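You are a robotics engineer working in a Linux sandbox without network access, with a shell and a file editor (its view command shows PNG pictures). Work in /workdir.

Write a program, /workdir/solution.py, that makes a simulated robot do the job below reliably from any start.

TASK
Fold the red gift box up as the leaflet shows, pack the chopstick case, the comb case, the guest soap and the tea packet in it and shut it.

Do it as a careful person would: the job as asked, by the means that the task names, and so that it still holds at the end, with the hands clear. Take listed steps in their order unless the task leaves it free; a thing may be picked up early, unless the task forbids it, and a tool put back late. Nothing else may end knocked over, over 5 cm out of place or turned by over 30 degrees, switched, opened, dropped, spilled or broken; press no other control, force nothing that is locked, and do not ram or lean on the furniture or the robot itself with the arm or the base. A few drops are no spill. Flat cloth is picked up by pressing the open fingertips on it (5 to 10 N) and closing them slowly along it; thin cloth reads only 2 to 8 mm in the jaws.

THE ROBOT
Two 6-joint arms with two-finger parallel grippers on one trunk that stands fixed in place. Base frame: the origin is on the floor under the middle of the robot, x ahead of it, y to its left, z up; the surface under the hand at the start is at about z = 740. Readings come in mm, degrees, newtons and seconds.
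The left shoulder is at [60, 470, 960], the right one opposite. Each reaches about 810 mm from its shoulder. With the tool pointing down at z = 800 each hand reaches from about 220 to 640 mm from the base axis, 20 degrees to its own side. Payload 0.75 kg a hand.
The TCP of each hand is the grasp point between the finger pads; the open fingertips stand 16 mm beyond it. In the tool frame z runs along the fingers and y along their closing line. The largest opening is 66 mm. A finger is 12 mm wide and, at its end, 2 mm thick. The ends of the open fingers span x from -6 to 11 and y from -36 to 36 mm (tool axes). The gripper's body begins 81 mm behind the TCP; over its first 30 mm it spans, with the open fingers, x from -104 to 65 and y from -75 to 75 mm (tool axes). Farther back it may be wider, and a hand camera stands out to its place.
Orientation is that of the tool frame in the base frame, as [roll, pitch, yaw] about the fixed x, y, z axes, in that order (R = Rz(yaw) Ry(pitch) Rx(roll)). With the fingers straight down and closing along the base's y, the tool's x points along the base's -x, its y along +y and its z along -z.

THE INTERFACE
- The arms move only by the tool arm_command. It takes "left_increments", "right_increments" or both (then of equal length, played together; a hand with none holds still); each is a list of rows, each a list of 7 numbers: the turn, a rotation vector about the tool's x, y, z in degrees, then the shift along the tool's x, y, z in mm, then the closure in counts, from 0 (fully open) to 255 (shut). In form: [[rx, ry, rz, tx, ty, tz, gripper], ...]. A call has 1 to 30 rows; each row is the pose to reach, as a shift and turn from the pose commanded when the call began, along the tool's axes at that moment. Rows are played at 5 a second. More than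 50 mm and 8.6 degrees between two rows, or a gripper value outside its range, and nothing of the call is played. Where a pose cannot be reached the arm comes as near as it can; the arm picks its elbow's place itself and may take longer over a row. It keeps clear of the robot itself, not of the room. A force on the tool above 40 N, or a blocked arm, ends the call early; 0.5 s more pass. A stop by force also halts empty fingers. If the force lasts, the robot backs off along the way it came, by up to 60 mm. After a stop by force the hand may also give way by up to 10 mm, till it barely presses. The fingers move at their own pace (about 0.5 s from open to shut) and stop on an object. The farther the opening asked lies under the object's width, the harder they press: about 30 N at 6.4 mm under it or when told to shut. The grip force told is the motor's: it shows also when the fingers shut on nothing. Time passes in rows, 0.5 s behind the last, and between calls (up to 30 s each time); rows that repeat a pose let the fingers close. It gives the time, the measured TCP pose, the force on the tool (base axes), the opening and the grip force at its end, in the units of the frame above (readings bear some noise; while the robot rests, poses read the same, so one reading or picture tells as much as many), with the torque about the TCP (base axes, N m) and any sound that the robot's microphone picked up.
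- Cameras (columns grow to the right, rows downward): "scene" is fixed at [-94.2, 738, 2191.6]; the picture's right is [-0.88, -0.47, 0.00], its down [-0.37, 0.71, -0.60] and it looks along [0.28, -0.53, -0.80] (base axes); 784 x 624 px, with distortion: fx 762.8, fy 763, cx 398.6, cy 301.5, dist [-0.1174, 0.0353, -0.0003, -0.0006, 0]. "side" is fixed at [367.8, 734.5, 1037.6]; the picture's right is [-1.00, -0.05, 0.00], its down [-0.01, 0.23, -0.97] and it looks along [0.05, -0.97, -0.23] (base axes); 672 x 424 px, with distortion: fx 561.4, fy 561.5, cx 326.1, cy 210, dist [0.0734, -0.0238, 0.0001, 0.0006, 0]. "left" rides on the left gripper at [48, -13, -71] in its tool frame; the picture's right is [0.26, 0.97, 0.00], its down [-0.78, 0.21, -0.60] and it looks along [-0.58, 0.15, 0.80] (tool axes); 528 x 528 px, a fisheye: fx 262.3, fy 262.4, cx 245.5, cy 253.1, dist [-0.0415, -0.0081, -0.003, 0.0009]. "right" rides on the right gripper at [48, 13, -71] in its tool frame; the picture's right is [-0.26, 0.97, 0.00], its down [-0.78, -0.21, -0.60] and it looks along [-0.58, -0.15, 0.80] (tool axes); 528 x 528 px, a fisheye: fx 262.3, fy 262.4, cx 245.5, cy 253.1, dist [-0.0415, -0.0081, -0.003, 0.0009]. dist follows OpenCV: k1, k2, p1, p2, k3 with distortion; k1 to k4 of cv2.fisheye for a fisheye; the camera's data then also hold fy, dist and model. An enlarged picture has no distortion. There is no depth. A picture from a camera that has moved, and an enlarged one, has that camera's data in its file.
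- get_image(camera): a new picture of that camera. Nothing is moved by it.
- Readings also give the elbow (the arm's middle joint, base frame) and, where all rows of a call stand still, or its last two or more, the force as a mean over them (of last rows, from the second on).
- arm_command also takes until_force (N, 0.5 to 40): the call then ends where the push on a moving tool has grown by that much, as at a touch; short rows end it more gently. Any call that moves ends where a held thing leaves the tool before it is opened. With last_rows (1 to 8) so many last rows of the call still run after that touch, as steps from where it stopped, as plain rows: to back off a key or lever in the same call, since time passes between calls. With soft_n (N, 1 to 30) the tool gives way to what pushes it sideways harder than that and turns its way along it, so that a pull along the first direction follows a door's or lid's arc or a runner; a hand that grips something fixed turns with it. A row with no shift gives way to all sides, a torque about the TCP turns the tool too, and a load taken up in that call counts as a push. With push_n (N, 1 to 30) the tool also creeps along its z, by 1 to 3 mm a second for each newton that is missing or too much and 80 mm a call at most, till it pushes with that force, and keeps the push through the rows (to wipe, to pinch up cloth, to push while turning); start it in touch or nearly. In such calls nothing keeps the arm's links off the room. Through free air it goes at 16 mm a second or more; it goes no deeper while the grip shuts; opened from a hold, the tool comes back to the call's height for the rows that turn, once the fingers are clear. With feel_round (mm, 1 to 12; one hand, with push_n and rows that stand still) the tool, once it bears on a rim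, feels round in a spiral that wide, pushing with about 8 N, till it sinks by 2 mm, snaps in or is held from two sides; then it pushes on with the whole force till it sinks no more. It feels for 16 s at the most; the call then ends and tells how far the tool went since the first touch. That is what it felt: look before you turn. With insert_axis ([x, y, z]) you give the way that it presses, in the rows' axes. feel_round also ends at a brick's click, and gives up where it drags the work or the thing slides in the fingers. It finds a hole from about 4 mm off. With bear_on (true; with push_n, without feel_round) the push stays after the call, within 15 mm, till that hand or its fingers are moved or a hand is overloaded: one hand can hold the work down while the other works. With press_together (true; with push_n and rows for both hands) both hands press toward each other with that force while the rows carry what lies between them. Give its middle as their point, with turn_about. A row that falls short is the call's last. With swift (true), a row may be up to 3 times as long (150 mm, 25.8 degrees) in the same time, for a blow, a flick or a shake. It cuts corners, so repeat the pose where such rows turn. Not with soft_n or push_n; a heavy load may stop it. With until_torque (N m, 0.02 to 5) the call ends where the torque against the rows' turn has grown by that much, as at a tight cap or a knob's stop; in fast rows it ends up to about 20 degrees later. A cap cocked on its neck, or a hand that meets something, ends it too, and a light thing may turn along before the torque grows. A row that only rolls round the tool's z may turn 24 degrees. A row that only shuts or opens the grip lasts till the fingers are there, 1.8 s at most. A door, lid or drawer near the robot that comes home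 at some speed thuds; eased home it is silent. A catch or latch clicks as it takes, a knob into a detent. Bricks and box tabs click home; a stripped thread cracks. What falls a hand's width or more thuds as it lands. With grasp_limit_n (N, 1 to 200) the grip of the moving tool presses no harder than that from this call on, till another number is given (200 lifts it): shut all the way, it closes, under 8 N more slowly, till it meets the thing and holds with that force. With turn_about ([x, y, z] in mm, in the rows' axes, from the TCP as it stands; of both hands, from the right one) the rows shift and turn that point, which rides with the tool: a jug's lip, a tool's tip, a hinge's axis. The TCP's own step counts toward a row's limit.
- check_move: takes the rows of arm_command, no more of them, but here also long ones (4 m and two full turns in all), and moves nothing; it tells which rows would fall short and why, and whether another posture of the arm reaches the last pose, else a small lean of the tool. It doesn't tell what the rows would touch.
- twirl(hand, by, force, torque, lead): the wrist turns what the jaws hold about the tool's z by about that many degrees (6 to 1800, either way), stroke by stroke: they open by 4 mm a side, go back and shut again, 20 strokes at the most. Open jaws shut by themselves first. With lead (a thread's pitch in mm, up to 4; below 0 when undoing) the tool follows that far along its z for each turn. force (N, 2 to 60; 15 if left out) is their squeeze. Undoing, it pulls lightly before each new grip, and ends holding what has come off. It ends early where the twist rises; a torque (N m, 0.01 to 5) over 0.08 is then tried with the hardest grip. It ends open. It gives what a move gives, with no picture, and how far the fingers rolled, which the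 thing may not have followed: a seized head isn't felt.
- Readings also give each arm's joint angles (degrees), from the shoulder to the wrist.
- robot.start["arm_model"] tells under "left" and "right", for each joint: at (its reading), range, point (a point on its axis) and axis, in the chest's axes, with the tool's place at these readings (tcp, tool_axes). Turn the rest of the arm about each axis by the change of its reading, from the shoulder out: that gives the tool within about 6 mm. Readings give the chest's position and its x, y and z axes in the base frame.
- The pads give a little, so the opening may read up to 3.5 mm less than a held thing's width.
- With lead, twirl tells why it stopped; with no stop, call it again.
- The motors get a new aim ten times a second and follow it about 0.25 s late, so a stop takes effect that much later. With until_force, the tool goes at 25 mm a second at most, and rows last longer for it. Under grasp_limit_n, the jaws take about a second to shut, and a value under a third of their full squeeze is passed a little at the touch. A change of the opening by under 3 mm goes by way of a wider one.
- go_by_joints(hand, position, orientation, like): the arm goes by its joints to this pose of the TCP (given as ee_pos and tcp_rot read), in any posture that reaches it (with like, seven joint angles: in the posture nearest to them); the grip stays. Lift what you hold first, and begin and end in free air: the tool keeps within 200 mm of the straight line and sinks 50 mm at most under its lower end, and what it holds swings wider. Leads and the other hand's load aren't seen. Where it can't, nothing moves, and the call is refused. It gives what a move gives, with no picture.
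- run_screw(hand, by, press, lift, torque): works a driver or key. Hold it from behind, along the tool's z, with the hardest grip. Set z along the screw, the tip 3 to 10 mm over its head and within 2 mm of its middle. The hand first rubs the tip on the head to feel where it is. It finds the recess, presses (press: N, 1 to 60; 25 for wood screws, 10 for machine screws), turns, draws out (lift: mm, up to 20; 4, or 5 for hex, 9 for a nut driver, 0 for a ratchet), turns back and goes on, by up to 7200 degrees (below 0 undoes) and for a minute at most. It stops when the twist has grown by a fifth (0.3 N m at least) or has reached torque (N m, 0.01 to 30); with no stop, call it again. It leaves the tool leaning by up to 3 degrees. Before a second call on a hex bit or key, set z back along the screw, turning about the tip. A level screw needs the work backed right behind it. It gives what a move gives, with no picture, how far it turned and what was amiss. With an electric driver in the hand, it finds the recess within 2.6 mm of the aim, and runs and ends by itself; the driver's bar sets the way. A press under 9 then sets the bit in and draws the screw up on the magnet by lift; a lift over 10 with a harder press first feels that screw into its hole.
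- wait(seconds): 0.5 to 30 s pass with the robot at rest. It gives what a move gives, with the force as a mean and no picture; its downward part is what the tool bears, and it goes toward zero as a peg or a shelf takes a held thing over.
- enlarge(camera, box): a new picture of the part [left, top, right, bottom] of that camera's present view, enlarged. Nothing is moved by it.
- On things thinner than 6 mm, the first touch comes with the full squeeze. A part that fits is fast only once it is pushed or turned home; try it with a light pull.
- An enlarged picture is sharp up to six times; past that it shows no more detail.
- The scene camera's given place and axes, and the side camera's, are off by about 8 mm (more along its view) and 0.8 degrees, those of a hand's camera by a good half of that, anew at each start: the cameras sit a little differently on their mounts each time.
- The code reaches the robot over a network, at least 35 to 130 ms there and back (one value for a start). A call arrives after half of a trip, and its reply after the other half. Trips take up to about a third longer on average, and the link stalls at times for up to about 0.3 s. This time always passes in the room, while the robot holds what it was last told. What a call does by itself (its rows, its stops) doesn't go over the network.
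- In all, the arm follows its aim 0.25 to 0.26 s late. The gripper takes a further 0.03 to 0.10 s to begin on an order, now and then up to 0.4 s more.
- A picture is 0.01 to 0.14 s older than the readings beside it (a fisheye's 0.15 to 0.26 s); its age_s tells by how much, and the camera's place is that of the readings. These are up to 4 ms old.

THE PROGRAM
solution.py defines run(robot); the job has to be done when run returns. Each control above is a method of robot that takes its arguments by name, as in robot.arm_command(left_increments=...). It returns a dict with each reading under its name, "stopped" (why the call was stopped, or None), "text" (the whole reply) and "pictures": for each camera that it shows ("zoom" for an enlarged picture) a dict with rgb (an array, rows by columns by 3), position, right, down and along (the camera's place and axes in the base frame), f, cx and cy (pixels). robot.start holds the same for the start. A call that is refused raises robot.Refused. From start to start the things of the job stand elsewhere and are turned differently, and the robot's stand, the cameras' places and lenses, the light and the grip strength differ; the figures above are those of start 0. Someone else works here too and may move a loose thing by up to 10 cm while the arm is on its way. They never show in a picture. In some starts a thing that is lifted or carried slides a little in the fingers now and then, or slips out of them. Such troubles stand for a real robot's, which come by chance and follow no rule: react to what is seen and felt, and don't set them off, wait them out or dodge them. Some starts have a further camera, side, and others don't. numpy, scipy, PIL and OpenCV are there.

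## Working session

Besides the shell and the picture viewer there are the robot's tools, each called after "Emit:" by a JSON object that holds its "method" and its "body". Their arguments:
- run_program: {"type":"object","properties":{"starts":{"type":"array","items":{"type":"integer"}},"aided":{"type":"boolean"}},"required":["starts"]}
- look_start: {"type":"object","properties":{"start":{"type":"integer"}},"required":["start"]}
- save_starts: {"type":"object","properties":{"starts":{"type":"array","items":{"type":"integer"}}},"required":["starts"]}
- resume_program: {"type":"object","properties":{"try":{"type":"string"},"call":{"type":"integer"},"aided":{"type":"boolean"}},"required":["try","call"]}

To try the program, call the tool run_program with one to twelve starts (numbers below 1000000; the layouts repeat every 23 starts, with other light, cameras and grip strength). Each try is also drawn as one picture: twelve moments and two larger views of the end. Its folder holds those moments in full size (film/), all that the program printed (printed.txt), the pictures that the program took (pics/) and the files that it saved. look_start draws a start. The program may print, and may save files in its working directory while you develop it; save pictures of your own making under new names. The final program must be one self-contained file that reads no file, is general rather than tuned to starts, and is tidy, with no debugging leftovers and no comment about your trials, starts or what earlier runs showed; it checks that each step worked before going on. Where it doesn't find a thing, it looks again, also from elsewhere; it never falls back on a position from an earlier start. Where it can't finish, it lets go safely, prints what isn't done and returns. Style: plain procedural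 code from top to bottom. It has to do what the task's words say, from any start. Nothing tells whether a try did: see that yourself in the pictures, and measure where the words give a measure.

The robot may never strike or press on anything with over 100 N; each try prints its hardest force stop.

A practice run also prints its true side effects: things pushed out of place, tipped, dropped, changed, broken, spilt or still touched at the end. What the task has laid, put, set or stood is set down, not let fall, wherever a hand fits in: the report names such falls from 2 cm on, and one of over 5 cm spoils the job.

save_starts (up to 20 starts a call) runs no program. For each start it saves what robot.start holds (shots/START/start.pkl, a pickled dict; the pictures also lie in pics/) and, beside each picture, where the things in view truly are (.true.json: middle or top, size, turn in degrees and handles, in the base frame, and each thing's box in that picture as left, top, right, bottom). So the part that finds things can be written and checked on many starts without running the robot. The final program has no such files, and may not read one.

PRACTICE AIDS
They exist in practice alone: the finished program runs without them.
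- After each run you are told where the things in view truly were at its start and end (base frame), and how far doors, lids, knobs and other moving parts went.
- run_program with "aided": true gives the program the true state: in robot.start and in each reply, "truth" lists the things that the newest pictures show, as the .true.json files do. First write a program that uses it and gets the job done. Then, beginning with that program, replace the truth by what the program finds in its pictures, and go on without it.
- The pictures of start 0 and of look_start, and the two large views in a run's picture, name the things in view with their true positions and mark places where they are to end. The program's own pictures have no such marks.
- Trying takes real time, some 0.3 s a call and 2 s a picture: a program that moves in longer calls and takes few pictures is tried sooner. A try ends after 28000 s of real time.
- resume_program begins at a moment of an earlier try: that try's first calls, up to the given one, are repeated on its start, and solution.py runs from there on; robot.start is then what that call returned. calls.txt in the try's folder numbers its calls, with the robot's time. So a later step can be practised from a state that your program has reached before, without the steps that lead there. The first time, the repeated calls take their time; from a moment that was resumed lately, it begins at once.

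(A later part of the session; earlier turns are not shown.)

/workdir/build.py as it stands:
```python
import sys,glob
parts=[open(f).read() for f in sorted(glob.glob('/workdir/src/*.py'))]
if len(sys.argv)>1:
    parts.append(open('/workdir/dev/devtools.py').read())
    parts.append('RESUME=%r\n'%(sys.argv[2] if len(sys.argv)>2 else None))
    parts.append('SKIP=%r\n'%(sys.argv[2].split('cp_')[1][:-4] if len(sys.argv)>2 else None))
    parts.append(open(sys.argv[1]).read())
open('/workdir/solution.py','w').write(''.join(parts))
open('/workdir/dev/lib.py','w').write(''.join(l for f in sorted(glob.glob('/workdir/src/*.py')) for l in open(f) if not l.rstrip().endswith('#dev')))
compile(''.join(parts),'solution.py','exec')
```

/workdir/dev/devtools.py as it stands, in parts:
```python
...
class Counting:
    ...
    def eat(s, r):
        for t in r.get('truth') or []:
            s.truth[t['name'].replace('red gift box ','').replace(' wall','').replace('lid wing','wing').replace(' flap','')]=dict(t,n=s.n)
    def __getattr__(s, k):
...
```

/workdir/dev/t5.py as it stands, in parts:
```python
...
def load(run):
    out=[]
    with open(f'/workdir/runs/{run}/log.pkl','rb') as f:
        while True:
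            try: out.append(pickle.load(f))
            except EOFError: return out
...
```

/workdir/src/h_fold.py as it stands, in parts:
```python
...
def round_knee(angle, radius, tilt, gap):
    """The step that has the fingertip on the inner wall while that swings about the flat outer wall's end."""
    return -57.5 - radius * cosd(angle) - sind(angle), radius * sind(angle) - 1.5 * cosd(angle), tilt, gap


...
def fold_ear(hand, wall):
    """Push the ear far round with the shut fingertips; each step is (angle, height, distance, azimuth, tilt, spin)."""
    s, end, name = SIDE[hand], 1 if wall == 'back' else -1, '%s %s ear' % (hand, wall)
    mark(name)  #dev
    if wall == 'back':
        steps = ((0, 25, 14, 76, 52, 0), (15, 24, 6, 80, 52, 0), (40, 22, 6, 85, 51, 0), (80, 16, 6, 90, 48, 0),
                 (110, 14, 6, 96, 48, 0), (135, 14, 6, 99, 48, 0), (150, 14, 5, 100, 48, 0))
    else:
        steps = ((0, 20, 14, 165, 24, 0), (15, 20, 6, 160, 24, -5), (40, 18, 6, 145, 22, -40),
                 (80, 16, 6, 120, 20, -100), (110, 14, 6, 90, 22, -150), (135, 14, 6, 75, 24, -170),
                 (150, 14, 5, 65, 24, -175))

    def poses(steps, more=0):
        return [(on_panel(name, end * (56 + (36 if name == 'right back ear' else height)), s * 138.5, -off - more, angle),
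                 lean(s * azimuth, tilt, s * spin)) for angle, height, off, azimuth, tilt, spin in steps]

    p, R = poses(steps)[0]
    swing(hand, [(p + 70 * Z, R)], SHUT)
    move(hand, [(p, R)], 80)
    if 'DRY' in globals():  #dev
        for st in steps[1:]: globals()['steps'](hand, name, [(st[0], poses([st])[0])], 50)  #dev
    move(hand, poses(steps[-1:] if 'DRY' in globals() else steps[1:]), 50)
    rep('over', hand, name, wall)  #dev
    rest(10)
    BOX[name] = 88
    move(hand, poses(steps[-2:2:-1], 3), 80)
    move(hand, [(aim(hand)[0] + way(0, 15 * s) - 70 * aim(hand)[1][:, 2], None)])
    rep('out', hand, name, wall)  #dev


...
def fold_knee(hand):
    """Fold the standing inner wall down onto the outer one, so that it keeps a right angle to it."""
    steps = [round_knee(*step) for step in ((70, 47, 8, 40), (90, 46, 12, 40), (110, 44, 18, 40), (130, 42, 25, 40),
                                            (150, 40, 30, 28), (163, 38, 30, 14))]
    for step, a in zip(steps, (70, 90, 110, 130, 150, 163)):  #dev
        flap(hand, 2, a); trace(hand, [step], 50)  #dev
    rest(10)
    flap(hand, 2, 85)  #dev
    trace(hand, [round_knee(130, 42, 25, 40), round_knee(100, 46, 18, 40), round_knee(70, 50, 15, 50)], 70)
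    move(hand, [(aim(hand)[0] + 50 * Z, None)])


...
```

```bash
cd /workdir; python3 - <<'E'
p='src/h_fold.py'; s=open(p).read()
s=s.replace('''    if wall == 'back':
        steps = ((0, 25''','''    if name == 'right back ear':
        steps = ((0, 36, 14, 76, 50, 0), (15, 36, 6, 80, 50, 0), (40, 36, 6, 85, 48, 0), (80, 36, 6, 90, 42, 0),
                 (110, 34, 6, 92, 38, 0), (135, 32, 6, 92, 36, 0), (150, 32, 5, 92, 36, 0))
    elif wall == 'back':
        steps = ((0, 25''')
s=s.replace("(36 if name == 'right back ear' else height)","height").replace("end * (56 + (height))","end * (56 + height)")
open(p,'w').write(s)
E
for c in "400,30,0" "420,40,0" "420,40,8" "400,50,0"; do sed -i "s/carry_box('left',[^)]*)/carry_box('left',$c)/" dev/y1.py; python3 build.py dev/y1.py; echo "== $c"; python3 dry.py 9 | sed -n '/^pinch/,$p' | grep -E ':|!!'; done
```

```text
== 400,30,0
under   !! right SPIN 160
outer   !! right SPIN 162
roll Lrail/Rrail:15
carry Lrail/Rrail:16
right back ear 135 Rstrut/rightwing:-1
right back ear 150 Rstrut/rightwing:-7 Rwrist/rightwing:3
right front ear 15   !! right PITCH 24
right front ear 40   !! right PITCH 21
right front ear 80   !! right PITCH 20
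right front ear 110   !! right PITCH 26
right front ear 150   !! right PITCH 25
== 420,40,0
outer   !! right SPIN 160
roll Lrail/Rrail:15
carry Lrail/Rrail:16
right back ear 135 Rstrut/rightwing:-1
right back ear 150 Rstrut/rightwing:-7 Rwrist/rightwing:3
right front ear 15   !! right PITCH 26
right front ear 40   !! right PITCH 23
right front ear 80   !! right PITCH 22
== 420,40,8
under   !! right SPIN 166
outer   !! right SPIN 168
roll Lrail/Rrail:15  !! right SPIN 161
carry Lrail/Rrail:16
right back ear   !! right SH 63
right back ear 135 Rstrut/rightwing:-1
right back ear 150 Rstrut/rightwing:-7 Rwrist/rightwing:3
right front ear   !! right PITCH 23
right front ear 15   !! right PITCH 22
right front ear 40   !! right PITCH 21
right front ear 80   !! right PITCH 22
== 400,50,0
roll Lrail/Rrail:15
carry Lrail/Rrail:16
right back ear 135 Rstrut/rightwing:-1
right back ear 150 Rstrut/rightwing:-7 Rwrist/rightwing:3
right front ear 15   !! right PITCH 26
right front ear 40   !! right PITCH 23
right front ear 80   !! right PITCH 22
```

```bash
cd /workdir; sed -i "s/(110, 34, 6, 92, 38, 0), (135, 32, 6, 92, 36, 0), (150, 32, 5, 92, 36, 0))/(110, 36, 6, 94, 41, 0), (135, 36, 6, 98, 41, 0), (150, 36, 5, 100, 42, 0))/" src/h_fold.py
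sed -i "s/(15, 20, 6, 160, 24, -5), (40, 18, 6, 145, 22, -40)/(15, 20, 6, 160, 22, -5), (40, 18, 6, 145, 19, -40)/; s/(80, 16, 6, 120, 20, -100), (110, 14, 6, 90, 22, -150)/(80, 16, 6, 120, 18, -100), (110, 14, 6, 90, 21, -150)/" src/h_fold.py
sed -i "s/carry_box('left',[^)]*)/carry_box('left',420,40,0)/" dev/y1.py; python3 build.py dev/y1.py; python3 dry.py 9 f | grep -E ':|!!'
```

```text
slide Lfp/table:1 Lfm/table:1 Rfm/table:1 Lfp/leftouter:-1 Lfm/leftouter:-0 Rfp/table:1 Rfp/rightouter:-1 Rfm/rightouter:-1 Lfp/lefttop:4 Rfp/rightbackear:3 Rfm/rightbackear:2
lift Lfp/table:1 Lfm/table:2 Lfp/base:-1 Lfm/base:0 Rfp/table:1 Rfm/table:-2 Rfp/rightouter:-0 Rfm/rightinner:-4 Rfp/righttop:2
crease Rfm/rightinner:-6
crease front Rfm/rightinner:-7 Rfp/rightinner:-1 Rfp/table:19 Rfm/table:19 Lfp/table:1 Lfp/base:-1 Lfm/table:1 Lfm/base:0 Lrail/plate:15 Lfp/front:-0 Lfm/front:-1  !! right PITCH 24 STEP 20  !! left PITCH 24
crease back Rfp/table:19 Rfp/rightinner:-4 Rfm/table:19 Rfm/rightinner:-7 Lfp/table:1 Lfm/table:2 Lfm/base:1 Lfp/base:1 Lfp/back:-1 Lfp/lid:3 Lfm/back:0 Lfm/lid:4 Lfp/leftouter:2 Lfp/lefttop:-1 Lfp/leftinner:-1 Lfm/leftouter:3 Lfm/lefttop:0 Lfm/leftinner:0  !! right SH 61 PITCH 20 STEP 28  !! left SH 61
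back Rfp/lid:-3 Rfp/rightwing:-10 Rrail/table:17
front Rrail/plate:16 Rfp/front:-4 Rfp/table:4
ears Rfm/table:1 Rfp/table:1 Rfp/front:1 Rfp/rightfrontear:2 Rfm/front:1 Rfp/base:-1 Rfp/rightouter:3 Rfm/base:-1 Lfp/table:1 Lfp/leftouter:2 Lfp/lefttop:-0 Lfp/leftinner:0 Lfm/table:3 Lfm/leftouter:4 Lfm/lefttop:1 Lfm/leftinner:1
left back ear Lfm/leftwing:1 Lfp/leftwing:4 Lwrist/board:-1 Lfp/leftbackear:5 Lfm/leftbackear:4 Lrail/table:16
left back ear 15 Lfp/leftbackear:-0 Lfm/leftbackear:-2 Lrail/table:17
left back ear 40 Lfp/leftbackear:1 Lfm/leftbackear:-1 Lrail/table:19
left back ear 80 Lfp/leftbackear:2 Lfm/leftbackear:1 Lfp/table:20
left back ear 110 Lfp/table:17 Lfm/leftbackear:3 Lfp/leftbackear:4 Lfm/table:18
left back ear 135 Lfp/table:16 Lfp/leftbackear:2 Lfm/table:17 Lfm/leftbackear:1 Lrail/table:19  !! left PITCH 25
left back ear 150 Lfp/table:15 Lfp/leftbackear:-25 Lfm/table:17 Lfm/leftbackear:-14 Lrail/table:18 Ldummy/board:16  !! left PITCH 24
erect Ldummy/board:20 Lrail/board:9 Lfm/leftwing:-14 Lfp/leftwing:-10
left front ear Lfp/table:17 Lfm/table:17
left front ear 15 Lfp/table:18 Lfp/leftfrontear:-0 Lfm/table:18 Lfm/leftfrontear:-3
left front ear 40 Lfp/table:19 Lfp/leftfrontear:-2 Lfm/table:19 Lfm/leftfrontear:-3
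left front ear 80 Lfp/table:19 Lfp/leftfrontear:-4 Lfm/table:19 Lfm/leftfrontear:-2
left front ear 110 Lfp/table:17 Lfp/leftfrontear:-4 Lfm/table:17 Lfm/leftfrontear:-0
left front ear 135 Lfp/table:17 Lfp/leftfrontear:-3 Lfm/table:16 Lfm/leftfrontear:1
left front ear 150 Lfp/table:16 Lfp/leftfrontear:-11 Lfm/table:15 Lfm/leftfrontear:-15
erect2 Lfish/plate:18 Lfp/front:-6 Lfm/front:-3
leftflap Lfp/table:-2 Lfm/table:1 Lfp/leftinner:-4 Lfm/leftouter:-0 Lfm/lefttop:2
knee Lfp/leftinner:-18 Lfm/leftfrontear:-3 Lfp/table:12 Lfm/table:20 Lfm/leftinner:3
pinch Lfp/leftinner:-5 Lfm/leftinner:-2 Rfp/rightinner:-2 Rfm/rightinner:-5
under Lfp/leftfrontear:-1 Lfm/table:12 Lfm/leftouter:2 Lfm/lefttop:2 Lfm/leftinner:4 Rfp/table:11 Rfm/rightfrontear:-1 Rfp/rightouter:2 Rfp/righttop:2 Rfp/rightinner:4
outer Lfm/table:18 Lfm/leftouter:-2 Lfm/lefttop:-2 Lfm/leftinner:2 Lfp/leftinner:-2 Rfp/table:18 Rfp/rightouter:-2 Rfp/righttop:-2 Rfp/rightinner:2 Rfm/rightinner:-2  !! right SPIN 160
roll Lfm/leftouter:-6 Lfm/lefttop:-2 Lfm/leftinner:2 Lfm/leftfrontear:-6 Lfm/leftbackear:2 Lrail/Rrail:15 Lfp/leftinner:-10 Lfp/table:19 Lfp/leftfrontear:1 Lfp/leftbackear:3 Lfp/leftouter:2 Lfp/lefttop:-2 Lfm/table:19 Rfp/rightouter:-6 Rfp/righttop:-2 Rfp/rightfrontear:-6 Rfp/rightinner:2 Rfp/rightbackear:2 Rfm/rightinner:-10 Rfp/table:19 Rfm/table:19 Rfm/rightfrontear:1 Rfm/rightbackear:3 Rfm/righttop:-2
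carry Rfp/base:0 Rfp/front:2 Rfp/rightfrontear:2 Rfp/rightouter:4 Rfm/table:2 Rfm/base:0 Rfm/front:2 Lrail/Rrail:16 Rfp/table:3 Lfp/table:19 Lfp/front:-5 Lfm/table:19 Lfm/front:-5 Lfm/leftfrontear:-4 Lfm/leftouter:-6 Lfm/lefttop:-10 Lfm/leftinner:-9 Lfp/leftbackear:3 Lfp/leftouter:2 Lfp/lefttop:-2 Lfp/leftinner:-3 Lfm/leftbackear:2
right back ear Rfp/rightwing:-1 Rfm/rightwing:0
right back ear 15 Rfp/rightbackear:-1 Rfm/rightbackear:-0
right back ear 40 Rfp/rightbackear:-0 Rfm/rightbackear:1
right back ear 80 Rfp/rightbackear:1 Rfm/rightbackear:2
right back ear 110 Rfp/rightbackear:3 Rfm/rightbackear:4
right back ear 135 Rfp/rightbackear:1 Rfm/rightbackear:2
right back ear 150 Rfp/rightbackear:-1 Rfm/rightbackear:-8 Rstrut/rightwing:2
right front ear Rfp/table:17 Rfm/table:17
right front ear 15 Rfp/table:18 Rfp/rightfrontear:-3 Rfm/table:18 Rfm/rightfrontear:-0
right front ear 40 Rfp/table:19 Rfp/rightfrontear:-3 Rfm/table:19 Rfm/rightfrontear:-2  !! right PITCH 26
right front ear 80 Rfp/table:19 Rfp/rightfrontear:-2 Rfm/table:19 Rfm/rightfrontear:-4
right front ear 110 Rfp/table:17 Rfp/rightfrontear:-0 Rfm/table:17 Rfm/rightfrontear:-4
right front ear 135 Rfp/table:16 Rfp/rightfrontear:1 Rfm/table:17 Rfm/rightfrontear:-3
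right front ear 150 Rfp/table:15 Rfp/rightfrontear:-15 Rfm/table:16 Rfm/rightfrontear:-11
rightflap Rfm/rightinner:-18 Rfp/rightfrontear:-3 Rfm/table:12 Rfp/table:20 Rfp/rightinner:3
```

```bash
cd /workdir; python3 - <<'E'
p='src/h_fold.py'; s=open(p).read()
s=s.replace("(130, 42, 25, 40),\n                                            (150, 40, 30, 28), (163, 38, 30, 14))]","(130, 42, 25, 32),\n                                            (150, 38, 30, 20), (163, 36, 30, 10))]")
s=s.replace("round_knee(130, 42, 25, 40), round_knee(100","round_knee(130, 42, 25, 32), round_knee(100")
open(p,'w').write(s)
import json
for i in range(23):
    T=json.load(open(f'shots/{i}/pics/000_scene.true.json'))['things']
    print(i,' '.join('%s(%d,%d,%d)'%(t['name'].split()[0][:4],*t['centre'][:2],t['yaw']) for t in T if t['name'] in('red gift box','chopstick case','comb case','guest soap','tea packet')))
E
python3 build.py dev/y1.py; python3 dry.py 9 f | grep -E '^(knee|rightflap)'
```

```text
0 red(388,-198,-109) chop(323,181,-43) comb(441,-465,-15) gues(525,72,24) tea(553,-480,-177)
1 red(371,-160,-95) chop(406,178,-20) comb(572,-459,-76) gues(341,293,175) tea(559,-361,176)
2 red(402,-102,-127) chop(324,193,54) comb(300,-528,-64) gues(502,108,73) tea(413,-440,-32)
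3 red(354,-122,-61) chop(342,250,-51) comb(422,-419,14) gues(521,156,93) tea(587,-398,-158)
4 red(374,-106,-63) chop(261,217,-87) comb(298,-530,37) gues(610,84,-140) tea(474,-404,13)
5 red(363,-113,-100) chop(397,193,-157) comb(296,-409,105) gues(406,285,-149) tea(441,-380,24)
6 red(325,-95,-87) chop(380,208,61) comb(463,-514,-70) gues(544,100,-96) tea(552,-351,0)
7 red(345,-85,-60) chop(396,224,-7) comb(282,-401,115) gues(518,134,-48) tea(459,-384,-99)
8 red(406,-130,-122) chop(602,90,145) comb(362,-393,77) gues(455,140,112) tea(682,-351,-167)
9 red(362,-110,-92) chop(322,215,-45) comb(309,-510,-144) gues(538,106,88) tea(552,-375,98)
10 red(369,-85,-68) chop(326,253,1) comb(400,-446,-134) gues(592,150,95) tea(592,-260,35)
11 red(340,-68,-114) chop(393,214,-62) comb(331,-492,-78) gues(554,142,100) tea(572,-325,171)
12 red(349,-140,-58) chop(331,254,-126) comb(529,-472,103) gues(525,131,24) tea(389,-413,62)
13 red(344,-84,-98) chop(555,127,-126) comb(496,-406,89) gues(390,191,-110) tea(288,-428,141)
14 red(356,-157,-120) chop(342,232,162) comb(288,-518,76) gues(573,113,-30) tea(578,-415,36)
15 red(353,-89,-117) chop(365,226,-161) comb(396,-340,-140) gues(584,107,-59) tea(587,-325,-44)
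16 red(351,-118,-98) chop(579,137,-126) comb(437,-411,9) gues(293,176,155) tea(473,-508,62)
17 red(377,-44,-111) chop(419,248,-123) comb(341,-398,-85) gues(535,134,-54) tea(544,-312,7)
18 red(355,-90,-119) chop(388,246,0) comb(558,-391,171) gues(577,145,-137) tea(335,-456,-17)
19 red(340,-159,-112) chop(463,164,-68) comb(558,-307,17) gues(601,106,36) tea(585,-427,-54)
20 red(368,-181,-103) chop(363,216,136) comb(435,-442,-139) gues(604,91,-6) tea(589,-301,-154)
21 red(362,-182,-57) chop(386,152,177) comb(308,-419,-32) gues(333,262,-5) tea(590,-396,65)
22 red(370,-95,-59) chop(339,176,7) comb(590,-310,-53) gues(451,260,-89) tea(350,-512,3)
knee Lfp/leftinner:-18 Lfm/leftfrontear:1 Lfp/table:11 Lfm/leftinner:0 Lfm/table:17
rightflap Rfm/rightinner:-18 Rfp/rightfrontear:1 Rfp/rightinner:0 Rfm/table:11 Rfp/table:17
```

Emit:
{"method": "run_program", "body": {"starts": [9,17], "aided": true}}

```text
start 9: the program ran to its end; ended at 560 s after 279 calls; force stops 0; side effects: gift box right side is still touched; gift box right inner is still touched; gift box left side is still touched; gift box left inner is still touched; picture: runs/047_start9/film.png
truly, at the start (base frame, mm): red gift box middle [362.0, -110.0, 741.0], turned -92.0 degrees; chopstick case middle [322.0, 215.0, 748.0], turned -45.0 degrees; red gift box inside top [366.0, -110.0, 742.0], turned -92.0 degrees; comb case middle [309.0, -510.0, 748.0], turned -144.0 degrees; guest soap middle [538.0, 106.0, 749.0], turned 88.0 degrees; tea packet middle [552.0, -375.0, 749.0], turned 98.0 degrees; red gift box right inner wall middle [357.0, -300.0, 741.0], turned to 0.0 degrees (shut 90.0, open 0.0); red gift box right wall top middle [358.0, -270.0, 741.0], turned to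 0.0 degrees (shut 90.0, open 0.0); red gift box left front ear middle [283.0, 15.0, 741.0], turned to -0.0 degrees (shut 90.0, open 0.0); red gift box right outer wall middle [359.0, -239.0, 741.0], turned to 0.0 degrees (shut 90.0, open 0.0); red gift box left outer wall middle [366.0, 20.0, 741.0], turned to 0.0 degrees (shut 90.0, open 0.0); red gift box left wall top middle [367.0, 51.0, 741.0], turned to 0.0 degrees (shut 90.0, open 0.0); red gift box right back ear middle [442.0, -235.0, 741.0], turned to 0.0 degrees (shut 90.0, open 0.0); red gift box left inner wall middle [367.0, 81.0, 741.0], turned to 0.0 degrees (shut 90.0, open 0.0); red gift box right front ear middle [276.0, -230.0, 741.0], turned to -0.0 degrees (shut 90.0, open 0.0); red gift box front wall middle [278.0, -107.0, 741.0], turned to 0.0 degrees (shut 90.0, open 0.0)
truly, at the end (base frame, mm): red gift box middle [421.0, 38.0, 741.0], turned -90.0 degrees; chopstick case middle [322.0, 215.0, 748.0], turned -45.0 degrees; red gift box inside top [425.0, 38.0, 742.0], turned -90.0 degrees; comb case middle [309.0, -510.0, 748.0], turned -144.0 degrees; guest soap middle [538.0, 106.0, 749.0], turned 88.0 degrees; tea packet middle [552.0, -375.0, 749.0], turned 98.0 degrees; red gift box left inner wall middle [421.0, 135.0, 771.0], turned to 104.4 degrees (shut 90.0, open 0.0); red gift box left outer wall middle [421.0, 139.0, 770.0], turned to 89.7 degrees (shut 90.0, open 0.0); red gift box right inner wall middle [422.0, -50.0, 770.0], turned to 61.8 degrees (shut 90.0, open 0.0); red gift box right outer wall middle [422.0, -63.0, 770.0], turned to 89.7 degrees (shut 90.0, open 0.0); red gift box left wall top middle [421.0, 137.0, 799.0], turned to 75.9 degrees (shut 90.0, open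 0.0); red gift box right wall top middle [422.0, -61.0, 797.0], turned to 101.3 degrees (shut 90.0, open 0.0); red gift box right front ear middle [388.0, -61.0, 769.0], turned to 89.5 degrees (shut 90.0, open 0.0); red gift box left front ear middle [388.0, 137.0, 769.0], turned to 89.5 degrees (shut 90.0, open 0.0); red gift box left back ear middle [454.0, 137.0, 769.0], turned to 89.5 degrees (shut 90.0, open 0.0); red gift box right back ear middle [455.0, -60.0, 769.0], turned to 89.5 degrees (shut 90.0, open 0.0)
truly, parts that move: red gift box right inner wall turns from 90 (shut) to 0 (open) degrees: 0 at the start, 0 to 61.8 on the way, 61.8 at the end; red gift box right wall top turns from 90 (shut) to 0 (open) degrees: 0 at the start, 0 to 141.8 on the way, 101.3 at the end; red gift box left front ear turns from 90 (shut) to 0 (open) degrees: -0 at the start, -6.1 to 149 on the way, 89.5 at the end; red gift box right outer wall turns from 90 (shut) to 0 (open) degrees: 0 at the start, -0.1 to 90.4 on the way, 89.7 at the end; red gift box left outer wall turns from 90 (shut) to 0 (open) degrees: 0 at the start, -0.1 to 90.4 on the way, 89.7 at the end; red gift box left wall top turns from 90 (shut) to 0 (open) degrees: 0 at the start, -0.7 to 146.2 on the way, 75.9 at the end; red gift box right back ear turns from 90 (shut) to 0 (open) degrees: 0 at the start, -1.2 to 147.9 on the way, 89.5 at the end; red gift box left inner wall turns from 90 (shut) to 0 (open) degrees: 0 at the start, 0 to 106.2 on the way, 104.4 at the end
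41.0] 0.0 0 gap 19.9
  [254] -23 11 [  -6.7 -115.4   20.3] F [2.4 1.3 3.8] Router=-0.0 Rtop=139.5 Rinner=21.5 [420.0, 38.0, 741.0] 0.0 0 gap 9.9
  [256] -31 33 [  -9.9 -118.6   38.2] F [-0.7  0.5 -5.5] Router=2.4 Rtop=118.1 Rinner=13.3 [420.0, 38.0, 741.0] 0.0 0 gap 32.3
  [257] -50 45 [  -9.8 -133.    49.8] F [ 0.4  0.8 -6.4] Router=0.4 Rtop=88.1 Rinner=11.8 [420.0, 38.0, 741.0] 0.0 0 gap 39.7
  [258] -75 46 [  -8.  -150.5   53.3] F [ 8.1  7.9 -4.5] Router=0.4 Rtop=84.8 Rinner=11.7 [420.0, 38.0, 741.0] 0.0 0 gap 49.5
  [260] free [ -10.  -153.1  100.6] F [ 0.6  0.1 -5.7] Router=0.4? Rtop=84.8? Rinner=11.7 [420.0, 38.0, 741.0] 0.0 0 gap 49.5
CHECKPOINT rightroll 260
  [266] -70 12 [  -8.9 -139.    21. ] F [ 9.1  7.4 -5.8] Router=14.0 Rtop=75.0 Rinner=10.2 [421.0, 39.0, 741.0] 0.0 0 gap 65.3
  [267] -55 13 [  -7.3 -127.3   27.4] F [-5.1 -4.6  2.5] Router=14.0 Rtop=75.0 Rinner=10.2 [421.0, 39.0, 741.0] 0.0 0 gap 65.3
  [268] -43 29 [  -7.2 -119.3   39.8] F [ 0.3 -0.9 -5.3] Router=29.0 Rtop=75.0 Rinner=10.2 [422.0, 39.0, 741.0] 0.0 0 gap 65.6
  [269] -34 39 [  -6.  -110.4   49.4] F [ 0.6 -1.1 -5.9] Router=43.0 Rtop=75.0 Rinner=10.2 [422.0, 39.0, 741.0] 0.0 0 gap 65.6
  [270] -22 46 [ -6.7 -99.5  58.2] F [-5.1 -5.7 -0.9] Router=56.6 Rtop=75.0 Rinner=10.2 [422.0, 39.0, 742.0] 0.0 0 gap 65.6
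  [271] -11 50 [ -6.8 -85.1  66.7] F [-7.5 -8.6  2. ] Router=73.0 Rtop=75.0 Rinner=10.2 [422.0, 39.0, 742.0] 0.0 1 gap 65.6
  [272] -2 51 [ -6.1 -76.   67.7] F [-7.3 -9.2  1.3] Router=83.8 Rtop=75.0 Rinner=10.2 [422.0, 39.0, 742.0] 0.0 0 gap 65.6
  [273] -2 50 [ -7.3 -79.6  61.1] F [ 9.   7.6 -3.2] Router=88.1 Rtop=75.0 Rinner=10.2 [422.0, 39.0, 741.0] 0.0 0 gap 50.3
  [274] -1 38 [ -5.3 -80.5  49.7] F [-7.1 -8.4  2. ] Router=85.4 Rtop=84.2 Rinner=11.0 [422.0, 40.0, 741.0] 0.0 0 gap 50.3
  [275] -1 28 [ -6.4 -82.   37.5] F [-7.8 -8.   3. ] Router=87.4 Rtop=93.2 Rinner=22.3 [422.0, 40.0, 741.0] 0.0 0 gap 42.2
  [276] -1 22 [ -6.8 -87.4  29.7] F [-8.  -8.8  2.7] Router=90.4 Rtop=103.8 Rinner=41.1 [423.0, 40.0, 741.0] 0.0 0 gap 25.5
  [277] -6 19 [ -9.3 -93.7  25.5] F [-7.6 -8.   2.5] Router=90.4 Rtop=103.9 Rinner=57.5 [421.0, 38.0, 741.0] 0.0 0 gap 17.4
  [278] shut [ -8.5 -93.9  25.6] F [-7.8 -8.8  4.7] Router=89.7 Rtop=101.3 Rinner=61.7 [421.0, 38.0, 741.0] 0.0 0 gap 15.1
clicks 0
[279 560s] right | ([421.0, 38.0, 741.0], 0.0, 0) back=86? front=86? Lbackear=90 Lfrontear=90 Linner=104 Louter=90 Ltop=76 Rbackear=90 Rfrontear=90 Rinner=62 Router=90 Rtop=101
CHECKPOINT pack 279

start 17: the program ran to its end; ended at 578 s after 279 calls; force stops 0; side effects: gift box left front ear is still touched; gift box right roll is still touched; gift box right inner is still touched; picture: runs/047_start17/film.png
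truly, at the start (base frame, mm): red gift box middle [377.0, -44.0, 741.0], turned -111.0 degrees; chopstick case middle [419.0, 248.0, 748.0], turned -123.0 degrees; red gift box inside top [381.0, -45.0, 742.0], turned -111.0 degrees; comb case middle [341.0, -398.0, 748.0], turned -85.0 degrees; guest soap middle [535.0, 134.0, 749.0], turned -54.0 degrees; tea packet middle [544.0, -312.0, 749.0], turned 7.0 degrees; red gift box left wall top middle [435.0, 106.0, 741.0], turned to 0.0 degrees (shut 90.0, open 0.0); red gift box left outer wall middle [424.0, 77.0, 741.0], turned to 0.0 degrees (shut 90.0, open 0.0); red gift box left inner wall middle [446.0, 134.0, 741.0], turned to 0.0 degrees (shut 90.0, open 0.0); red gift box left front ear middle [344.0, 101.0, 741.0], turned to -0.0 degrees (shut 90.0, open 0.0); red gift box left back ear middle [499.0, 41.0, 741.0], turned to 0.0 degrees (shut 90.0, open 0.0); red gift box right back ear middle [410.0, -188.0, 741.0], turned to 0.0 degrees (shut 90.0, open 0.0); red gift box front wall middle [299.0, -14.0, 741.0], turned to 0.0 degrees (shut 90.0, open 0.0); red gift box right wall top middle [320.0, -193.0, 741.0], turned to 0.0 degrees (shut 90.0, open 0.0); red gift box right outer wall middle [331.0, -165.0, 741.0], turned to 0.0 degrees (shut 90.0, open 0.0); red gift box right inner wall middle [309.0, -222.0, 741.0], turned to 0.0 degrees (shut 90.0, open 0.0)
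truly, at the end (base frame, mm): red gift box middle [453.0, 92.0, 748.0], turned -80.0 degrees; chopstick case middle [447.0, 346.0, 748.0], turned -154.0 degrees; red gift box inside top [457.0, 92.0, 749.0], turned -80.0 degrees; comb case middle [341.0, -398.0, 748.0], turned -85.0 degrees; guest soap middle [536.0, 135.0, 749.0], turned -56.0 degrees; tea packet middle [544.0, -312.0, 749.0], turned 7.0 degrees; red gift box right inner wall middle [480.0, -66.0, 785.0], turned to 75.9 degrees (shut 90.0, open 0.0); red gift box right wall top middle [480.0, -66.0, 756.0], turned to 14.6 degrees (shut 90.0, open 0.0); red gift box left front ear middle [395.0, 164.0, 774.0], turned to 136.3 degrees (shut 90.0, open 0.0); red gift box right outer wall middle [475.0, -36.0, 753.0], turned to 2.0 degrees (shut 90.0, open 0.0); red gift box right front ear middle [414.0, -39.0, 777.0], turned to 1.5 degrees (shut 90.0, open 0.0); red gift box right back ear middle [512.0, -11.0, 783.0], turned to 55.6 degrees (shut 90.0, open 0.0); red gift box front wall middle [392.0, 82.0, 775.0], turned to 80.0 degrees (shut 90.0, open 0.0); red gift box left back ear middle [471.0, 199.0, 777.0], turned to 82.8 degrees (shut 90.0, open 0.0); red gift box left outer wall middle [430.0, 219.0, 744.0], turned to 0.3 degrees (shut 90.0, open 0.0); red gift box left wall top middle [425.0, 249.0, 744.0], turned to 0.6 degrees (shut 90.0, open 0.0)
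truly, parts that move: red gift box left wall top turns from 90 (shut) to 0 (open) degrees: 0 at the start, 0 to 2.2 on the way, 0.6 at the end; red gift box left outer wall turns from 90 (shut) to 0 (open) degrees: 0 at the start, -0.8 to 3.5 on the way, 0.3 at the end; red gift box left inner wall turns from 90 (shut) to 0 (open) degrees: 0 at the start, 0 to 0.2 on the way, 0 at the end; red gift box left front ear turns from 90 (shut) to 0 (open) degrees: -0 at the start, -9.3 to 155.6 on the way, 136.3 at the end; red gift box left back ear turns from 90 (shut) to 0 (open) degrees: 0 at the start, -12.7 to 140.5 on the way, 82.8 at the end; red gift box right back ear turns from 90 (shut) to 0 (open) degrees: 0 at the start, -1.2 to 108.8 on the way, 55.6 at the end; red gift box front wall turns from 90 (shut) to 0 (open) degrees: 0 at the start, 0 to 145.2 on the way, 80 at the end; red gift box right wall top turns from 90 (shut) to 0 (open) degrees: 0 at the start, 0 to 16 on the way, 14.6 at the end
 -23 11 [  -6.3 -117.9   16.6] F [0.2 0.9 3.5] Router=0.0 Rtop=12.8 Rinner=156.3 [444.0, 57.0, 743.0] 12.0 2 gap 10.0
  [256] -31 33 [  -7.2 -120.9   36.6] F [ 0.4 -0.9 -5.5] Router=-0.6 Rtop=10.3 Rinner=133.0 [443.0, 56.0, 744.0] 11.0 2 gap 32.0
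  [257] -50 45 [  -7.6 -132.5   49. ] F [ 0.8  0.6 -5.9] Router=-0.5 Rtop=7.7 Rinner=103.8 [443.0, 56.0, 745.0] 11.0 2 gap 40.2
  [258] -75 46 [ -10.1 -151.1   49.9] F [14.6  6.9 -4. ] Router=-0.5 Rtop=6.9 Rinner=93.6 [443.0, 56.0, 745.0] 11.0 2 gap 49.5
  [260] free [  -9.4 -151.2  100.1] F [ 1.1  1.  -4.8] Router=-0.5? Rtop=6.9 Rinner=93.5 [443.0, 55.0, 745.0] 11.0 2 gap 49.5
CHECKPOINT rightroll 260
  [266] -70 12 [  -8.3 -139.7   20.9] F [13.3  7.3 -5.2] Router=0.6 Rtop=6.7 Rinner=86.2 [441.0, 54.0, 745.0] 9.0 2 gap 65.8
  [267] -55 13 [  -4.5 -130.6   25.4] F [-9.2 -7.3  2.6] Router=1.9 Rtop=6.7 Rinner=86.2 [442.0, 56.0, 745.0] 10.0 2 gap 66.0
  [268] -43 29 [  -1.9 -128.    37.4] F [ 2.1 -3.4 -6. ] Router=2.0 Rtop=6.7 Rinner=86.2 [443.0, 59.0, 751.0] 10.0 3 gap 66.0
  [269] -34 39 [   1.6 -126.    46.3] F [ 1.6 -4.2 -6. ] Router=1.9 Rtop=7.1 Rinner=86.2 [444.0, 62.0, 761.0] 11.0 11 gap 66.0
  [270] -22 46 [   6.9 -120.5   57.1] F [-10.3 -11.2  -0.4] Router=1.9 Rtop=9.6 Rinner=86.5 [446.0, 67.0, 765.0] 12.0 12 gap 66.0
  [271] -11 50 [  13.2 -116.8   60.8] F [-10.8 -13.5  -0.5] Router=2.0 Rtop=12.1 Rinner=91.3 [448.0, 71.0, 766.0] 13.0 12 gap 66.0
  [272] -2 51 [  18.1 -113.1   60.2] F [-11.5 -15.6  -1.3] Router=2.0 Rtop=14.4 Rinner=95.5 [450.0, 74.0, 765.0] 14.0 12 gap 66.0
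  [273] -2 50 [  12.2 -115.8   50.8] F [17.2  0.2 -6.2] Router=2.0 Rtop=16.0 Rinner=99.5 [450.0, 79.0, 764.0] 13.0 12 gap 51.7
  [274] -1 38 [  15.4 -114.3   46.8] F [ -7.9 -12.7   2.1] Router=2.0 Rtop=14.9 Rinner=99.5 [451.0, 81.0, 763.0] 13.0 12 gap 51.3
  [275] -1 28 [  13.8 -114.5   32.3] F [-11.6 -15.4   1.5] Router=1.9 Rtop=11.8 Rinner=99.6 [451.0, 84.0, 759.0] 12.0 11 gap 43.0
  [276] -1 22 [  11.  -119.3   22.3] F [-12.7 -16.3   2. ] Router=1.9 Rtop=10.0 Rinner=96.9 [452.0, 87.0, 755.0] 11.0 8 gap 27.6
  [277] -6 19 [   8.2 -125.1   19.1] F [-12.  -15.2   2.5] Router=1.9 Rtop=11.1 Rinner=92.9 [450.0, 85.0, 750.0] 11.0 4 gap 18.4
  [278] shut [   9.2 -127.5   17.7] F [-14.  -17.7   1.1] Router=2.0 Rtop=14.7 Rinner=75.9 [453.0, 92.0, 748.0] 10.0 2 gap 1.7
clicks 0
[279 578s] right | ([453.0, 92.0, 748.0], 10.0, 2) back=83? front=80 Lbackear=83 Lfrontear=136 lid=2? Rbackear=56 Rinner=76 Router=2 Rtop=15 Rwing=44?
CHECKPOINT pack 279
```

```bash
cd /workdir; cat > dev/pr.py <<'E'
import sys,glob,re
d=sorted(glob.glob('/workdir/runs/*'+sys.argv[1]+'*'))[-1]; a=int(sys.argv[2]); b=int(sys.argv[3])
n=0
for l in open(d+'/printed.txt'):
    m=re.search(r'\[(\d+)[\] ]',l) if l.lstrip().startswith('[') else None
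    if m: n=int(m.group(1))
    if a<=n<=b: print(re.sub(r' +',' ',re.sub(r'\.0\b','',re.sub(r'F \[[^\]]*\] ','',l) if len(sys.argv)<5 else l)).rstrip())
E
python3 dev/pr.py 047_start9 60 254
```

```text
 [75] -121 -2 [ -3. -187.2 1.9] Router=0.1 Rtop=0.2 Rinner=-0 [376, -94, 741] 0 0 gap 66
 [76] -115 -1 [ -2.8 -185.4 1.9] Router=0.1 Rtop=0.2 Rinner=-0 [376, -94, 741] 0 0 gap 66
 [77] -115 6 [ -3.1 -185.3 9.3] Router=2.4 Rtop=1.4 Rinner=1.2 [376, -94, 741] 0 0 gap 66
 [78] -122 6 [ -7.5 -188.3 8.2] Router=0.5 Rtop=1.3 Rinner=1.2 [376, -94, 741] 0 0 gap 66
 [80] -122 0 [ -2.1 -192.8 17.1] Router=0.5 Rtop=1.2 Rinner=1.2 [376, -94, 741] 0 0 gap 65.7
 [81] -113 0 [ -3.5 -187.9 17.1] Router=0.6 Rtop=1.2 Rinner=1.2 [376, -94, 741] 0 0 gap 65.8
 [82] -112 6 [ -7.2 -186.2 20.7] Router=3.2 Rtop=2.1 Rinner=1.9 [376, -94, 741] 0 0 gap 65.8
 [83] -109 13 [ -7.6 -184. 22.8] Router=4.3 Rtop=4.1 Rinner=3.8 [376, -94, 741] 0 0 gap 65.8
 [84] -102 24 [ -7.9 -179.8 26.9] Router=3.1 Rtop=10.6 Rinner=10.3 [376, -94, 741] 0 0 gap 65.8
 [85] -89 36 [ -7.7 -170.6 38.4] Router=9.9 Rtop=18.4 Rinner=18.9 [376, -94, 741] 0 0 gap 49.6
CHECKPOINT crease 85
 [86] -74 42 [ -0.3 -161.3 45.4] Router=6.4 Rtop=34.2 Rinner=26.5 [376, -93, 741] 0 0 gap 36.2
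 [87] -58 40 [ 1. -150.9 41.2] Router=11.2 Rtop=46.3 Rinner=26.8 [376, -93, 741] 0 0 gap 24.6
 [88] -63 21 [ 3.2 -159.9 23.3] Router=4.3 Rtop=54.4 Rinner=22.8 [376, -93, 741] 0 0 gap 10.2
 [97] tip 50 [ -35.8 -159.7 56.6] front=48.8 Router=8.5 Rtop=56.9 Rinner=24.5 [356, -94, 784] 0 49 gap 0.6
 [99] tip 22 [ -12.5 -159.5 41. ] front=22.1 Router=8.6 Rtop=56.4 Rinner=24.4 [371, -94, 762] 0 22 gap 0.6
 [103] tip 0 [ 0.1 -159.2 20.8] front=21.8? Router=7.7 Rtop=57.5 Rinner=24.1 [374, -94, 741] 1 0 gap 0.6
 [115] tip 74 [ 61.3 -161.3 62.3] back=68.9 Router=7.4 Rtop=58.4 Rinner=23.4 [414, -95, 799] 1 73 gap 1
 [117] tip 35 [ 23.8 -161.2 49.7] back=34.6 Router=8.3 Rtop=58.3 Rinner=22.9 [384, -96, 774] 1 35 gap 1
 [121] tip 0 [ 0.2 -159.2 21.6] back=34.6? Router=7.2 Rtop=58.4 Rinner=23.5 [377, -93, 741] -1 0 gap 1
[128 194s] creased | ([374, -94, 741], 0, 0) back=35? front=22? Rinner=11 Rtop=32
CHECKPOINT back 128
 [133] over [-50.4 -85.5 51.9] back=36.8? lid=0.2? [373, -95, 741] -1 0 gap 25.4
[137 245s] back | ([372, -95, 741], -1, 0) back=37? front=22? Rinner=11 Rtop=32
CHECKPOINT front 137
 [144] over [ 2.5 -26.6 34. ] front=139.6 [376, -96, 741] 0 0 gap 50.1
[148 296s] walls | ([377, -96, 741], 0, 0) back=85? front=85 Rinner=11? Rtop=32?
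CHECKPOINT ears 148
 [159] over [31.8 67.2 17.6] Lback ear=147.2 back=77.8 [376, -96, 741] 0 0 gap 0
 [162] out [ 21.3 181. 68.2] Lback ear=88.7 back=77.7? [377, -96, 741] 0 0 gap 0
 [170] over [-31.8 67.6 17.8] Lfront ear=147.6 front=78.1 [377, -96, 741] 0 0 gap 0
 [173] out [-31. 147.4 87.4] Lfront ear=88.6 front=78.1 [377, -96, 741] 0 0 gap 0
[178 371s] ears | ([377, -96, 741], 0, 0) back=86 front=85 Lbackear=89? Lfrontear=89 Rinner=11 Rtop=32
CHECKPOINT leftflap 178
 [181] -121 -2 [ -2. 186.8 2.9] Louter=0.1 Ltop=-0.7 Linner=0.7 [377, -96, 741] 0 0 gap 66.1
 [182] -115 -1 [ -4.7 184.9 1.4] Louter=0.1 Ltop=-0.7 Linner=0.7 [377, -96, 741] 0 0 gap 66.1
 [183] -115 6 [ -4.6 185. 7. ] Louter=1.8 Ltop=0.8 Linner=0.7 [377, -96, 741] 0 0 gap 66.1
 [184] -122 6 [ -8.3 189. 7.8] Louter=0.6 Ltop=1 Linner=0.9 [377, -96, 741] 0 0 gap 66.1
 [186] -122 0 [ 0. 192.4 18. ] Louter=0.6 Ltop=1 Linner=0.8 [377, -96, 741] 0 0 gap 66.1
 [187] -113 0 [ -5.6 187.6 16.7] Louter=1.5 Ltop=1 Linner=0.9 [377, -95, 741] 0 0 gap 66.1
 [188] -112 6 [ -7.1 186.7 18.2] Louter=2.9 Ltop=1.4 Linner=1.2 [377, -95, 741] 0 0 gap 66.1
 [189] -109 13 [ -6.6 183.7 23.8] Louter=3.5 Ltop=5.8 Linner=5.5 [377, -95, 741] 0 0 gap 66.1
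 [190] -102 24 [ -5.6 177.9 28. ] Louter=2 Ltop=13.6 Linner=13.4 [377, -96, 741] 0 0 gap 66.1
 [191] -89 36 [ -4.8 170.2 38.8] Louter=10.5 Ltop=18.5 Linner=19.4 [377, -96, 741] 0 0 gap 49.8
 [192] -74 43 [ -5. 159.4 45.8] Louter=7.3 Ltop=35.1 Linner=24.8 [377, -96, 741] 0 0 gap 40
 [193] -58 46 [ -5.6 143.1 49. ] Louter=11.9 Ltop=49.6 Linner=23.3 [377, -96, 741] 0 0 gap 40.1
 [194] -43 41 [ -3.9 124.2 49.4] Louter=8.6 Ltop=86 Linner=22.3 [377, -96, 741] 0 0 gap 40.2
 [195] -31 33 [ -4.7 117.8 39. ] Louter=5 Ltop=111.7 Linner=21.3 [377, -96, 741] 0 0 gap 32.5
 [196] -25 20 [ -4.5 115.2 28.3] Louter=-0 Ltop=131 Linner=19.2 [377, -96, 741] 0 0 gap 19.8
 [197] -23 11 [ -6. 117.5 18.6] Louter=-0 Ltop=143.4 Linner=17.8 [377, -96, 741] 0 0 gap 10
 [199] -31 33 [ -9.8 121.3 37.5] Louter=2.2 Ltop=118.7 Linner=10.6 [377, -95, 741] 0 0 gap 32.4
 [200] -50 45 [ -8.7 135.4 47.7] Louter=0.8 Ltop=88.5 Linner=9.6 [377, -95, 741] 0 0 gap 40.4
 [201] -75 46 [ -7. 152.8 52. ] Louter=0.8 Ltop=87.6 Linner=9.6 [377, -95, 741] 0 0 gap 50.6
 [203] free [ -6.5 154.4 100.2] Louter=0.8? Ltop=87.6 Linner=9.6 [377, -95, 741] 0 0 gap 50.6
CHECKPOINT leftroll 203
 [209] -70 12 [ -5.9 139.2 21.3] Louter=16.9 Ltop=76.4 Linner=6.9 [376, -95, 741] 0 0 gap 65.9
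 [210] -55 13 [ -8.5 126.2 24.5] Louter=16.9 Ltop=76.4 Linner=6.9 [376, -95, 741] 0 0 gap 66.1
 [211] -43 29 [ -7.5 117.4 37.9] Louter=31.3 Ltop=76.4 Linner=6.9 [376, -95, 741] 0 0 gap 65.9
 [212] -34 39 [ -7.6 109.6 48.9] Louter=44.9 Ltop=76.4 Linner=6.9 [376, -95, 741] 0 0 gap 65.9
 [213] -22 46 [-7.8 97.6 58.5] Louter=60.2 Ltop=76.4 Linner=6.9 [376, -95, 741] 0 0 gap 65.9
 [214] -11 50 [-6.8 85.9 62.7] Louter=73.8 Ltop=76.4 Linner=6.9 [376, -95, 741] 0 0 gap 65.9
 [215] -2 51 [-7. 77.7 64.3] Louter=83.1 Ltop=76.4 Linner=6.9 [376, -95, 741] 0 0 gap 65.9
 [216] -2 50 [-6.7 80.7 60. ] Louter=87.8 Ltop=76.4 Linner=6.9 [376, -95, 741] 0 0 gap 50.4
 [217] -1 38 [-6.5 81.2 48.6] Louter=85.6 Ltop=86.2 Linner=8.6 [376, -95, 741] 0 0 gap 50.8
 [218] -1 28 [-6.7 81.5 35.6] Louter=90.4 Ltop=91.6 Linner=25.6 [376, -95, 741] 0 0 gap 41.6
 [219] -1 22 [-6.7 88.2 26.4] Louter=90.2 Ltop=97.2 Linner=50.9 [377, -95, 741] 0 0 gap 25.5
 [220] -6 19 [-7.6 93.6 23.7] Louter=89.7 Ltop=101.7 Linner=60.9 [377, -95, 741] 0 0 gap 17.8
 [221] shut [-7.6 93.9 23.9] Louter=89.2 Ltop=97.2 Linner=67.5 [377, -95, 741] 0 0 gap 14.6
clicks 0
[222 436s] left | ([377, -95, 741], 0, 0) back=86? front=86 Lbackear=89 Lfrontear=89 Linner=68 Louter=89 Ltop=97 Rinner=11? Rtop=32
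CHECKPOINT carry 222
[229 454s] carried | ([418, 34, 742], -1, 0) back=86 front=86 Lbackear=90 Lfrontear=90 Linner=106 Louter=90 Ltop=74 Rinner=11 Rtop=32?
CHECKPOINT rightears 229
 [232] over [ 34.6 -66.9 42.6] Rback ear=147.3 back=86 [419, 35, 742] 0 0 gap 0
 [235] out [ 27.1 -176. 93.7] Rback ear=88.2? back=85.9? [420, 36, 741] 0 0 gap 0
 [240] over [-29.9 -69.1 19. ] Rfront ear=149.8 front=85.8 [420, 37, 741] -1 0 gap 0
 [243] out [ -29.1 -144.5 86.2] Rfront ear=89.3 front=85.7? [420, 37, 741] -1 0 gap 0
[244 503s] ears | ([420, 37, 741], -1, 0) back=86? front=86? Lbackear=90 Lfrontear=90 Linner=106 Louter=90 Ltop=75 Rbackear=88? Rfrontear=89 Rinner=11 Rtop=32
CHECKPOINT rightflap 244
 [246] -122 22 [ -6.8 -192. 29.7] Router=-0 Rtop=31.7 Rinner=10.9 [420, 37, 741] -1 0 gap 65.9
 [247] -105 22 [ -7.4 -173.1 28.8] Router=-0 Rtop=31.7 Rinner=10.8 [420, 37, 741] -1 0 gap 65.9
 [248] -86 32 [ -6. -162.1 38.1] Router=2 Rtop=41.7 Rinner=14.8 [420, 37, 741] -1 0 gap 50
 [249] -74 43 [ -6.3 -157.7 44.5] Router=4.4 Rtop=46.7 Rinner=17.6 [420, 37, 741] -1 0 gap 40
 [250] -58 46 [ -6.6 -142.5 48. ] Router=5.4 Rtop=59.8 Rinner=22 [420, 37, 741] -1 0 gap 40
 [251] -43 41 [ -6.9 -125.9 47.4] Router=4.7 Rtop=84.9 Rinner=24.5 [420, 37, 741] -1 0 gap 40.2
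 [252] -31 33 [ -5.4 -116.2 43.8] Router=6.5 Rtop=105.4 Rinner=24.3 [420, 38, 741] 0 0 gap 32
 [253] -25 20 [ -5.5 -114. 31.8] Router=-0 Rtop=125.2 Rinner=22.6 [420, 38, 741] 0 0 gap 19.9
 [254] -23 11 [ -6.7 -115.4 20.3] Router=-0 Rtop=139.5 Rinner=21.5 [420, 38, 741] 0 0 gap 9.9
```

```bash
cd /workdir; python3 dev/pr.py 047_start17 0 185
```

```text
CHECKPOINT cal 2
left (8, np.float64(0.8137294139469524))
right (8, np.float64(0.6752496001236955))
(8, np.float64(0.8882849408252942))
(8, np.float64(0.670153518939243))
CHECKPOINT slide 60
 hands say 376 -99 2.7 [68 111s] slid | ([378, -94, 741], 0, 0)
CHECKPOINT lift 68
 [75] -121 -2 [ -0.1 -187.2 2.3] Router=0 Rtop=0.5 Rinner=0 [378, -94, 741] 0 0 gap 65.9
 [76] -115 -1 [ -1.5 -186.1 2.6] Router=0 Rtop=0.5 Rinner=0 [378, -94, 741] 0 0 gap 65.9
 [77] -115 6 [ -3.7 -186. 9. ] Router=2.4 Rtop=1.2 Rinner=1 [378, -94, 741] 0 0 gap 65.9
 [78] -122 6 [ -8.2 -187.9 7.2] Router=0.5 Rtop=1.3 Rinner=1.1 [378, -94, 741] 0 0 gap 65.9
 [80] -122 0 [ -2.9 -193.8 16.8] Router=0.5 Rtop=1.3 Rinner=1.1 [378, -94, 741] 0 0 gap 65.2
 [81] -113 0 [ -3.5 -189.3 17.4] Router=0.4 Rtop=1.3 Rinner=1.1 [379, -94, 741] 0 0 gap 66.1
 [82] -112 6 [ -4.9 -188.4 19.5] Router=2.2 Rtop=1.3 Rinner=1.1 [379, -94, 741] 0 0 gap 66.1
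 [83] -109 13 [ -5. -186.3 24.6] Router=3.1 Rtop=4.7 Rinner=4.4 [379, -94, 741] 0 0 gap 66.1
 [84] -102 24 [ -5.2 -180.4 28.7] Router=-0 Rtop=12.9 Rinner=13.1 [379, -94, 741] 0 0 gap 66.1
 [85] -89 36 [ -4.8 -170.2 40.3] Router=1.6 Rtop=12.6 Rinner=38.4 [379, -94, 741] 0 0 gap 49.8
CHECKPOINT crease 85
 [86] -74 42 [ -0.2 -160. 42.6] Router=4.3 Rtop=13.2 Rinner=52.7 [379, -94, 741] 0 0 gap 36.6
 [87] -58 40 [ 0.9 -150.6 39.8] Router=4 Rtop=13 Rinner=74.6 [379, -94, 741] 0 0 gap 24.1
 [88] -63 21 [ 0.3 -159.8 21. ] Router=0 Rtop=6.3 Rinner=82.3 [379, -94, 741] 0 0 gap 10.2
 [97] tip 50 [ -35.5 -161.5 55.6] front=49 Router=6.3 Rtop=8.1 Rinner=76 [361, -92, 785] 0 50 gap 1
 [99] tip 22 [ -11.6 -161.1 41. ] front=22.8 Router=5.2 Rtop=7.4 Rinner=77.3 [376, -92, 763] 0 23 gap 1
 [103] tip 0 [ -1. -159.5 21.4] front=22.5? Router=3.8 Rtop=7.4 Rinner=78.4 [379, -91, 741] 0 0 gap 1
 [115] tip 74 [ 60.6 -162.7 64.6] back=73.8 Router=1.9 Rtop=8.4 Rinner=79.4 [420, -94, 795] 0 74 gap 1
 [117] tip 35 [ 21.5 -162.8 50.3] back=35.2 Router=1.2 Rtop=8.8 Rinner=80.2 [390, -94, 773] 0 35 gap 1
 [121] tip 0 [ -1.3 -159.5 20.1] back=34.8? Router=2.5 Rtop=7.8 Rinner=78.9 [383, -90, 741] -1 0 gap 1
[128 204s] creased | ([381, -91, 741], -1, 0) back=35? front=22? Ltop=2 Rinner=44
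CHECKPOINT back 128
 [133] over [-51.1 -88. 49.1] back=36.3? lid=0.1? [380, -92, 741] -2 0 gap 24.9
[137 256s] back | ([380, -92, 741], -2, 0) back=36? front=22? Ltop=2 lid=2? Rinner=43
CHECKPOINT front 137
 [144] over [ 3.9 -28. 33.6] front=141.8 [383, -93, 741] -1 0 gap 50.3
[148 306s] walls | ([384, -93, 741], -1, 0) back=86? front=87 Ltop=2 lid=2 Rinner=43?
CHECKPOINT ears 148
 [159] over [31.7 67.1 17.1] Lback ear=138.4 back=79.5 [388, -96, 741] -3 0 gap 0
 [162] out [ 20.7 180.8 66.8] Lback ear=83.3 back=79.3? [388, -95, 741] -3 0 gap 0
 [170] over [-30.8 67.1 17.2] Lfront ear=153.9 front=77.8 [388, -95, 741] -3 0 gap 0
 [173] out [-28.3 147.4 86.4] Lfront ear=92.8 front=77.8 [388, -95, 741] -3 0 gap 0
[178 383s] ears | ([388, -95, 741], -3, 0) back=86 front=82 Lbackear=83? Lfrontear=93 Lwing=5 lid=2? Rinner=43
CHECKPOINT leftflap 178
 [181] -121 -2 [ 0. 185. 3.5] Louter=0 Ltop=-0 Linner=-0 [388, -95, 741] -3 0 gap 66.2
 [182] -115 -1 [ -0.2 183.4 3.6] Louter=0 Ltop=-0 Linner=-0 [388, -95, 741] -3 0 gap 66.2
 [183] -115 6 [ -8.3 174.2 12.7] Louter=0 Ltop=-0 Linner=-0 [388, -95, 741] -3 0 gap 65.7
 [184] -122 6 [ -9.2 191.1 7.3] Louter=0 Ltop=-0 Linner=-0 [388, -95, 741] -3 0 gap 65.7
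```

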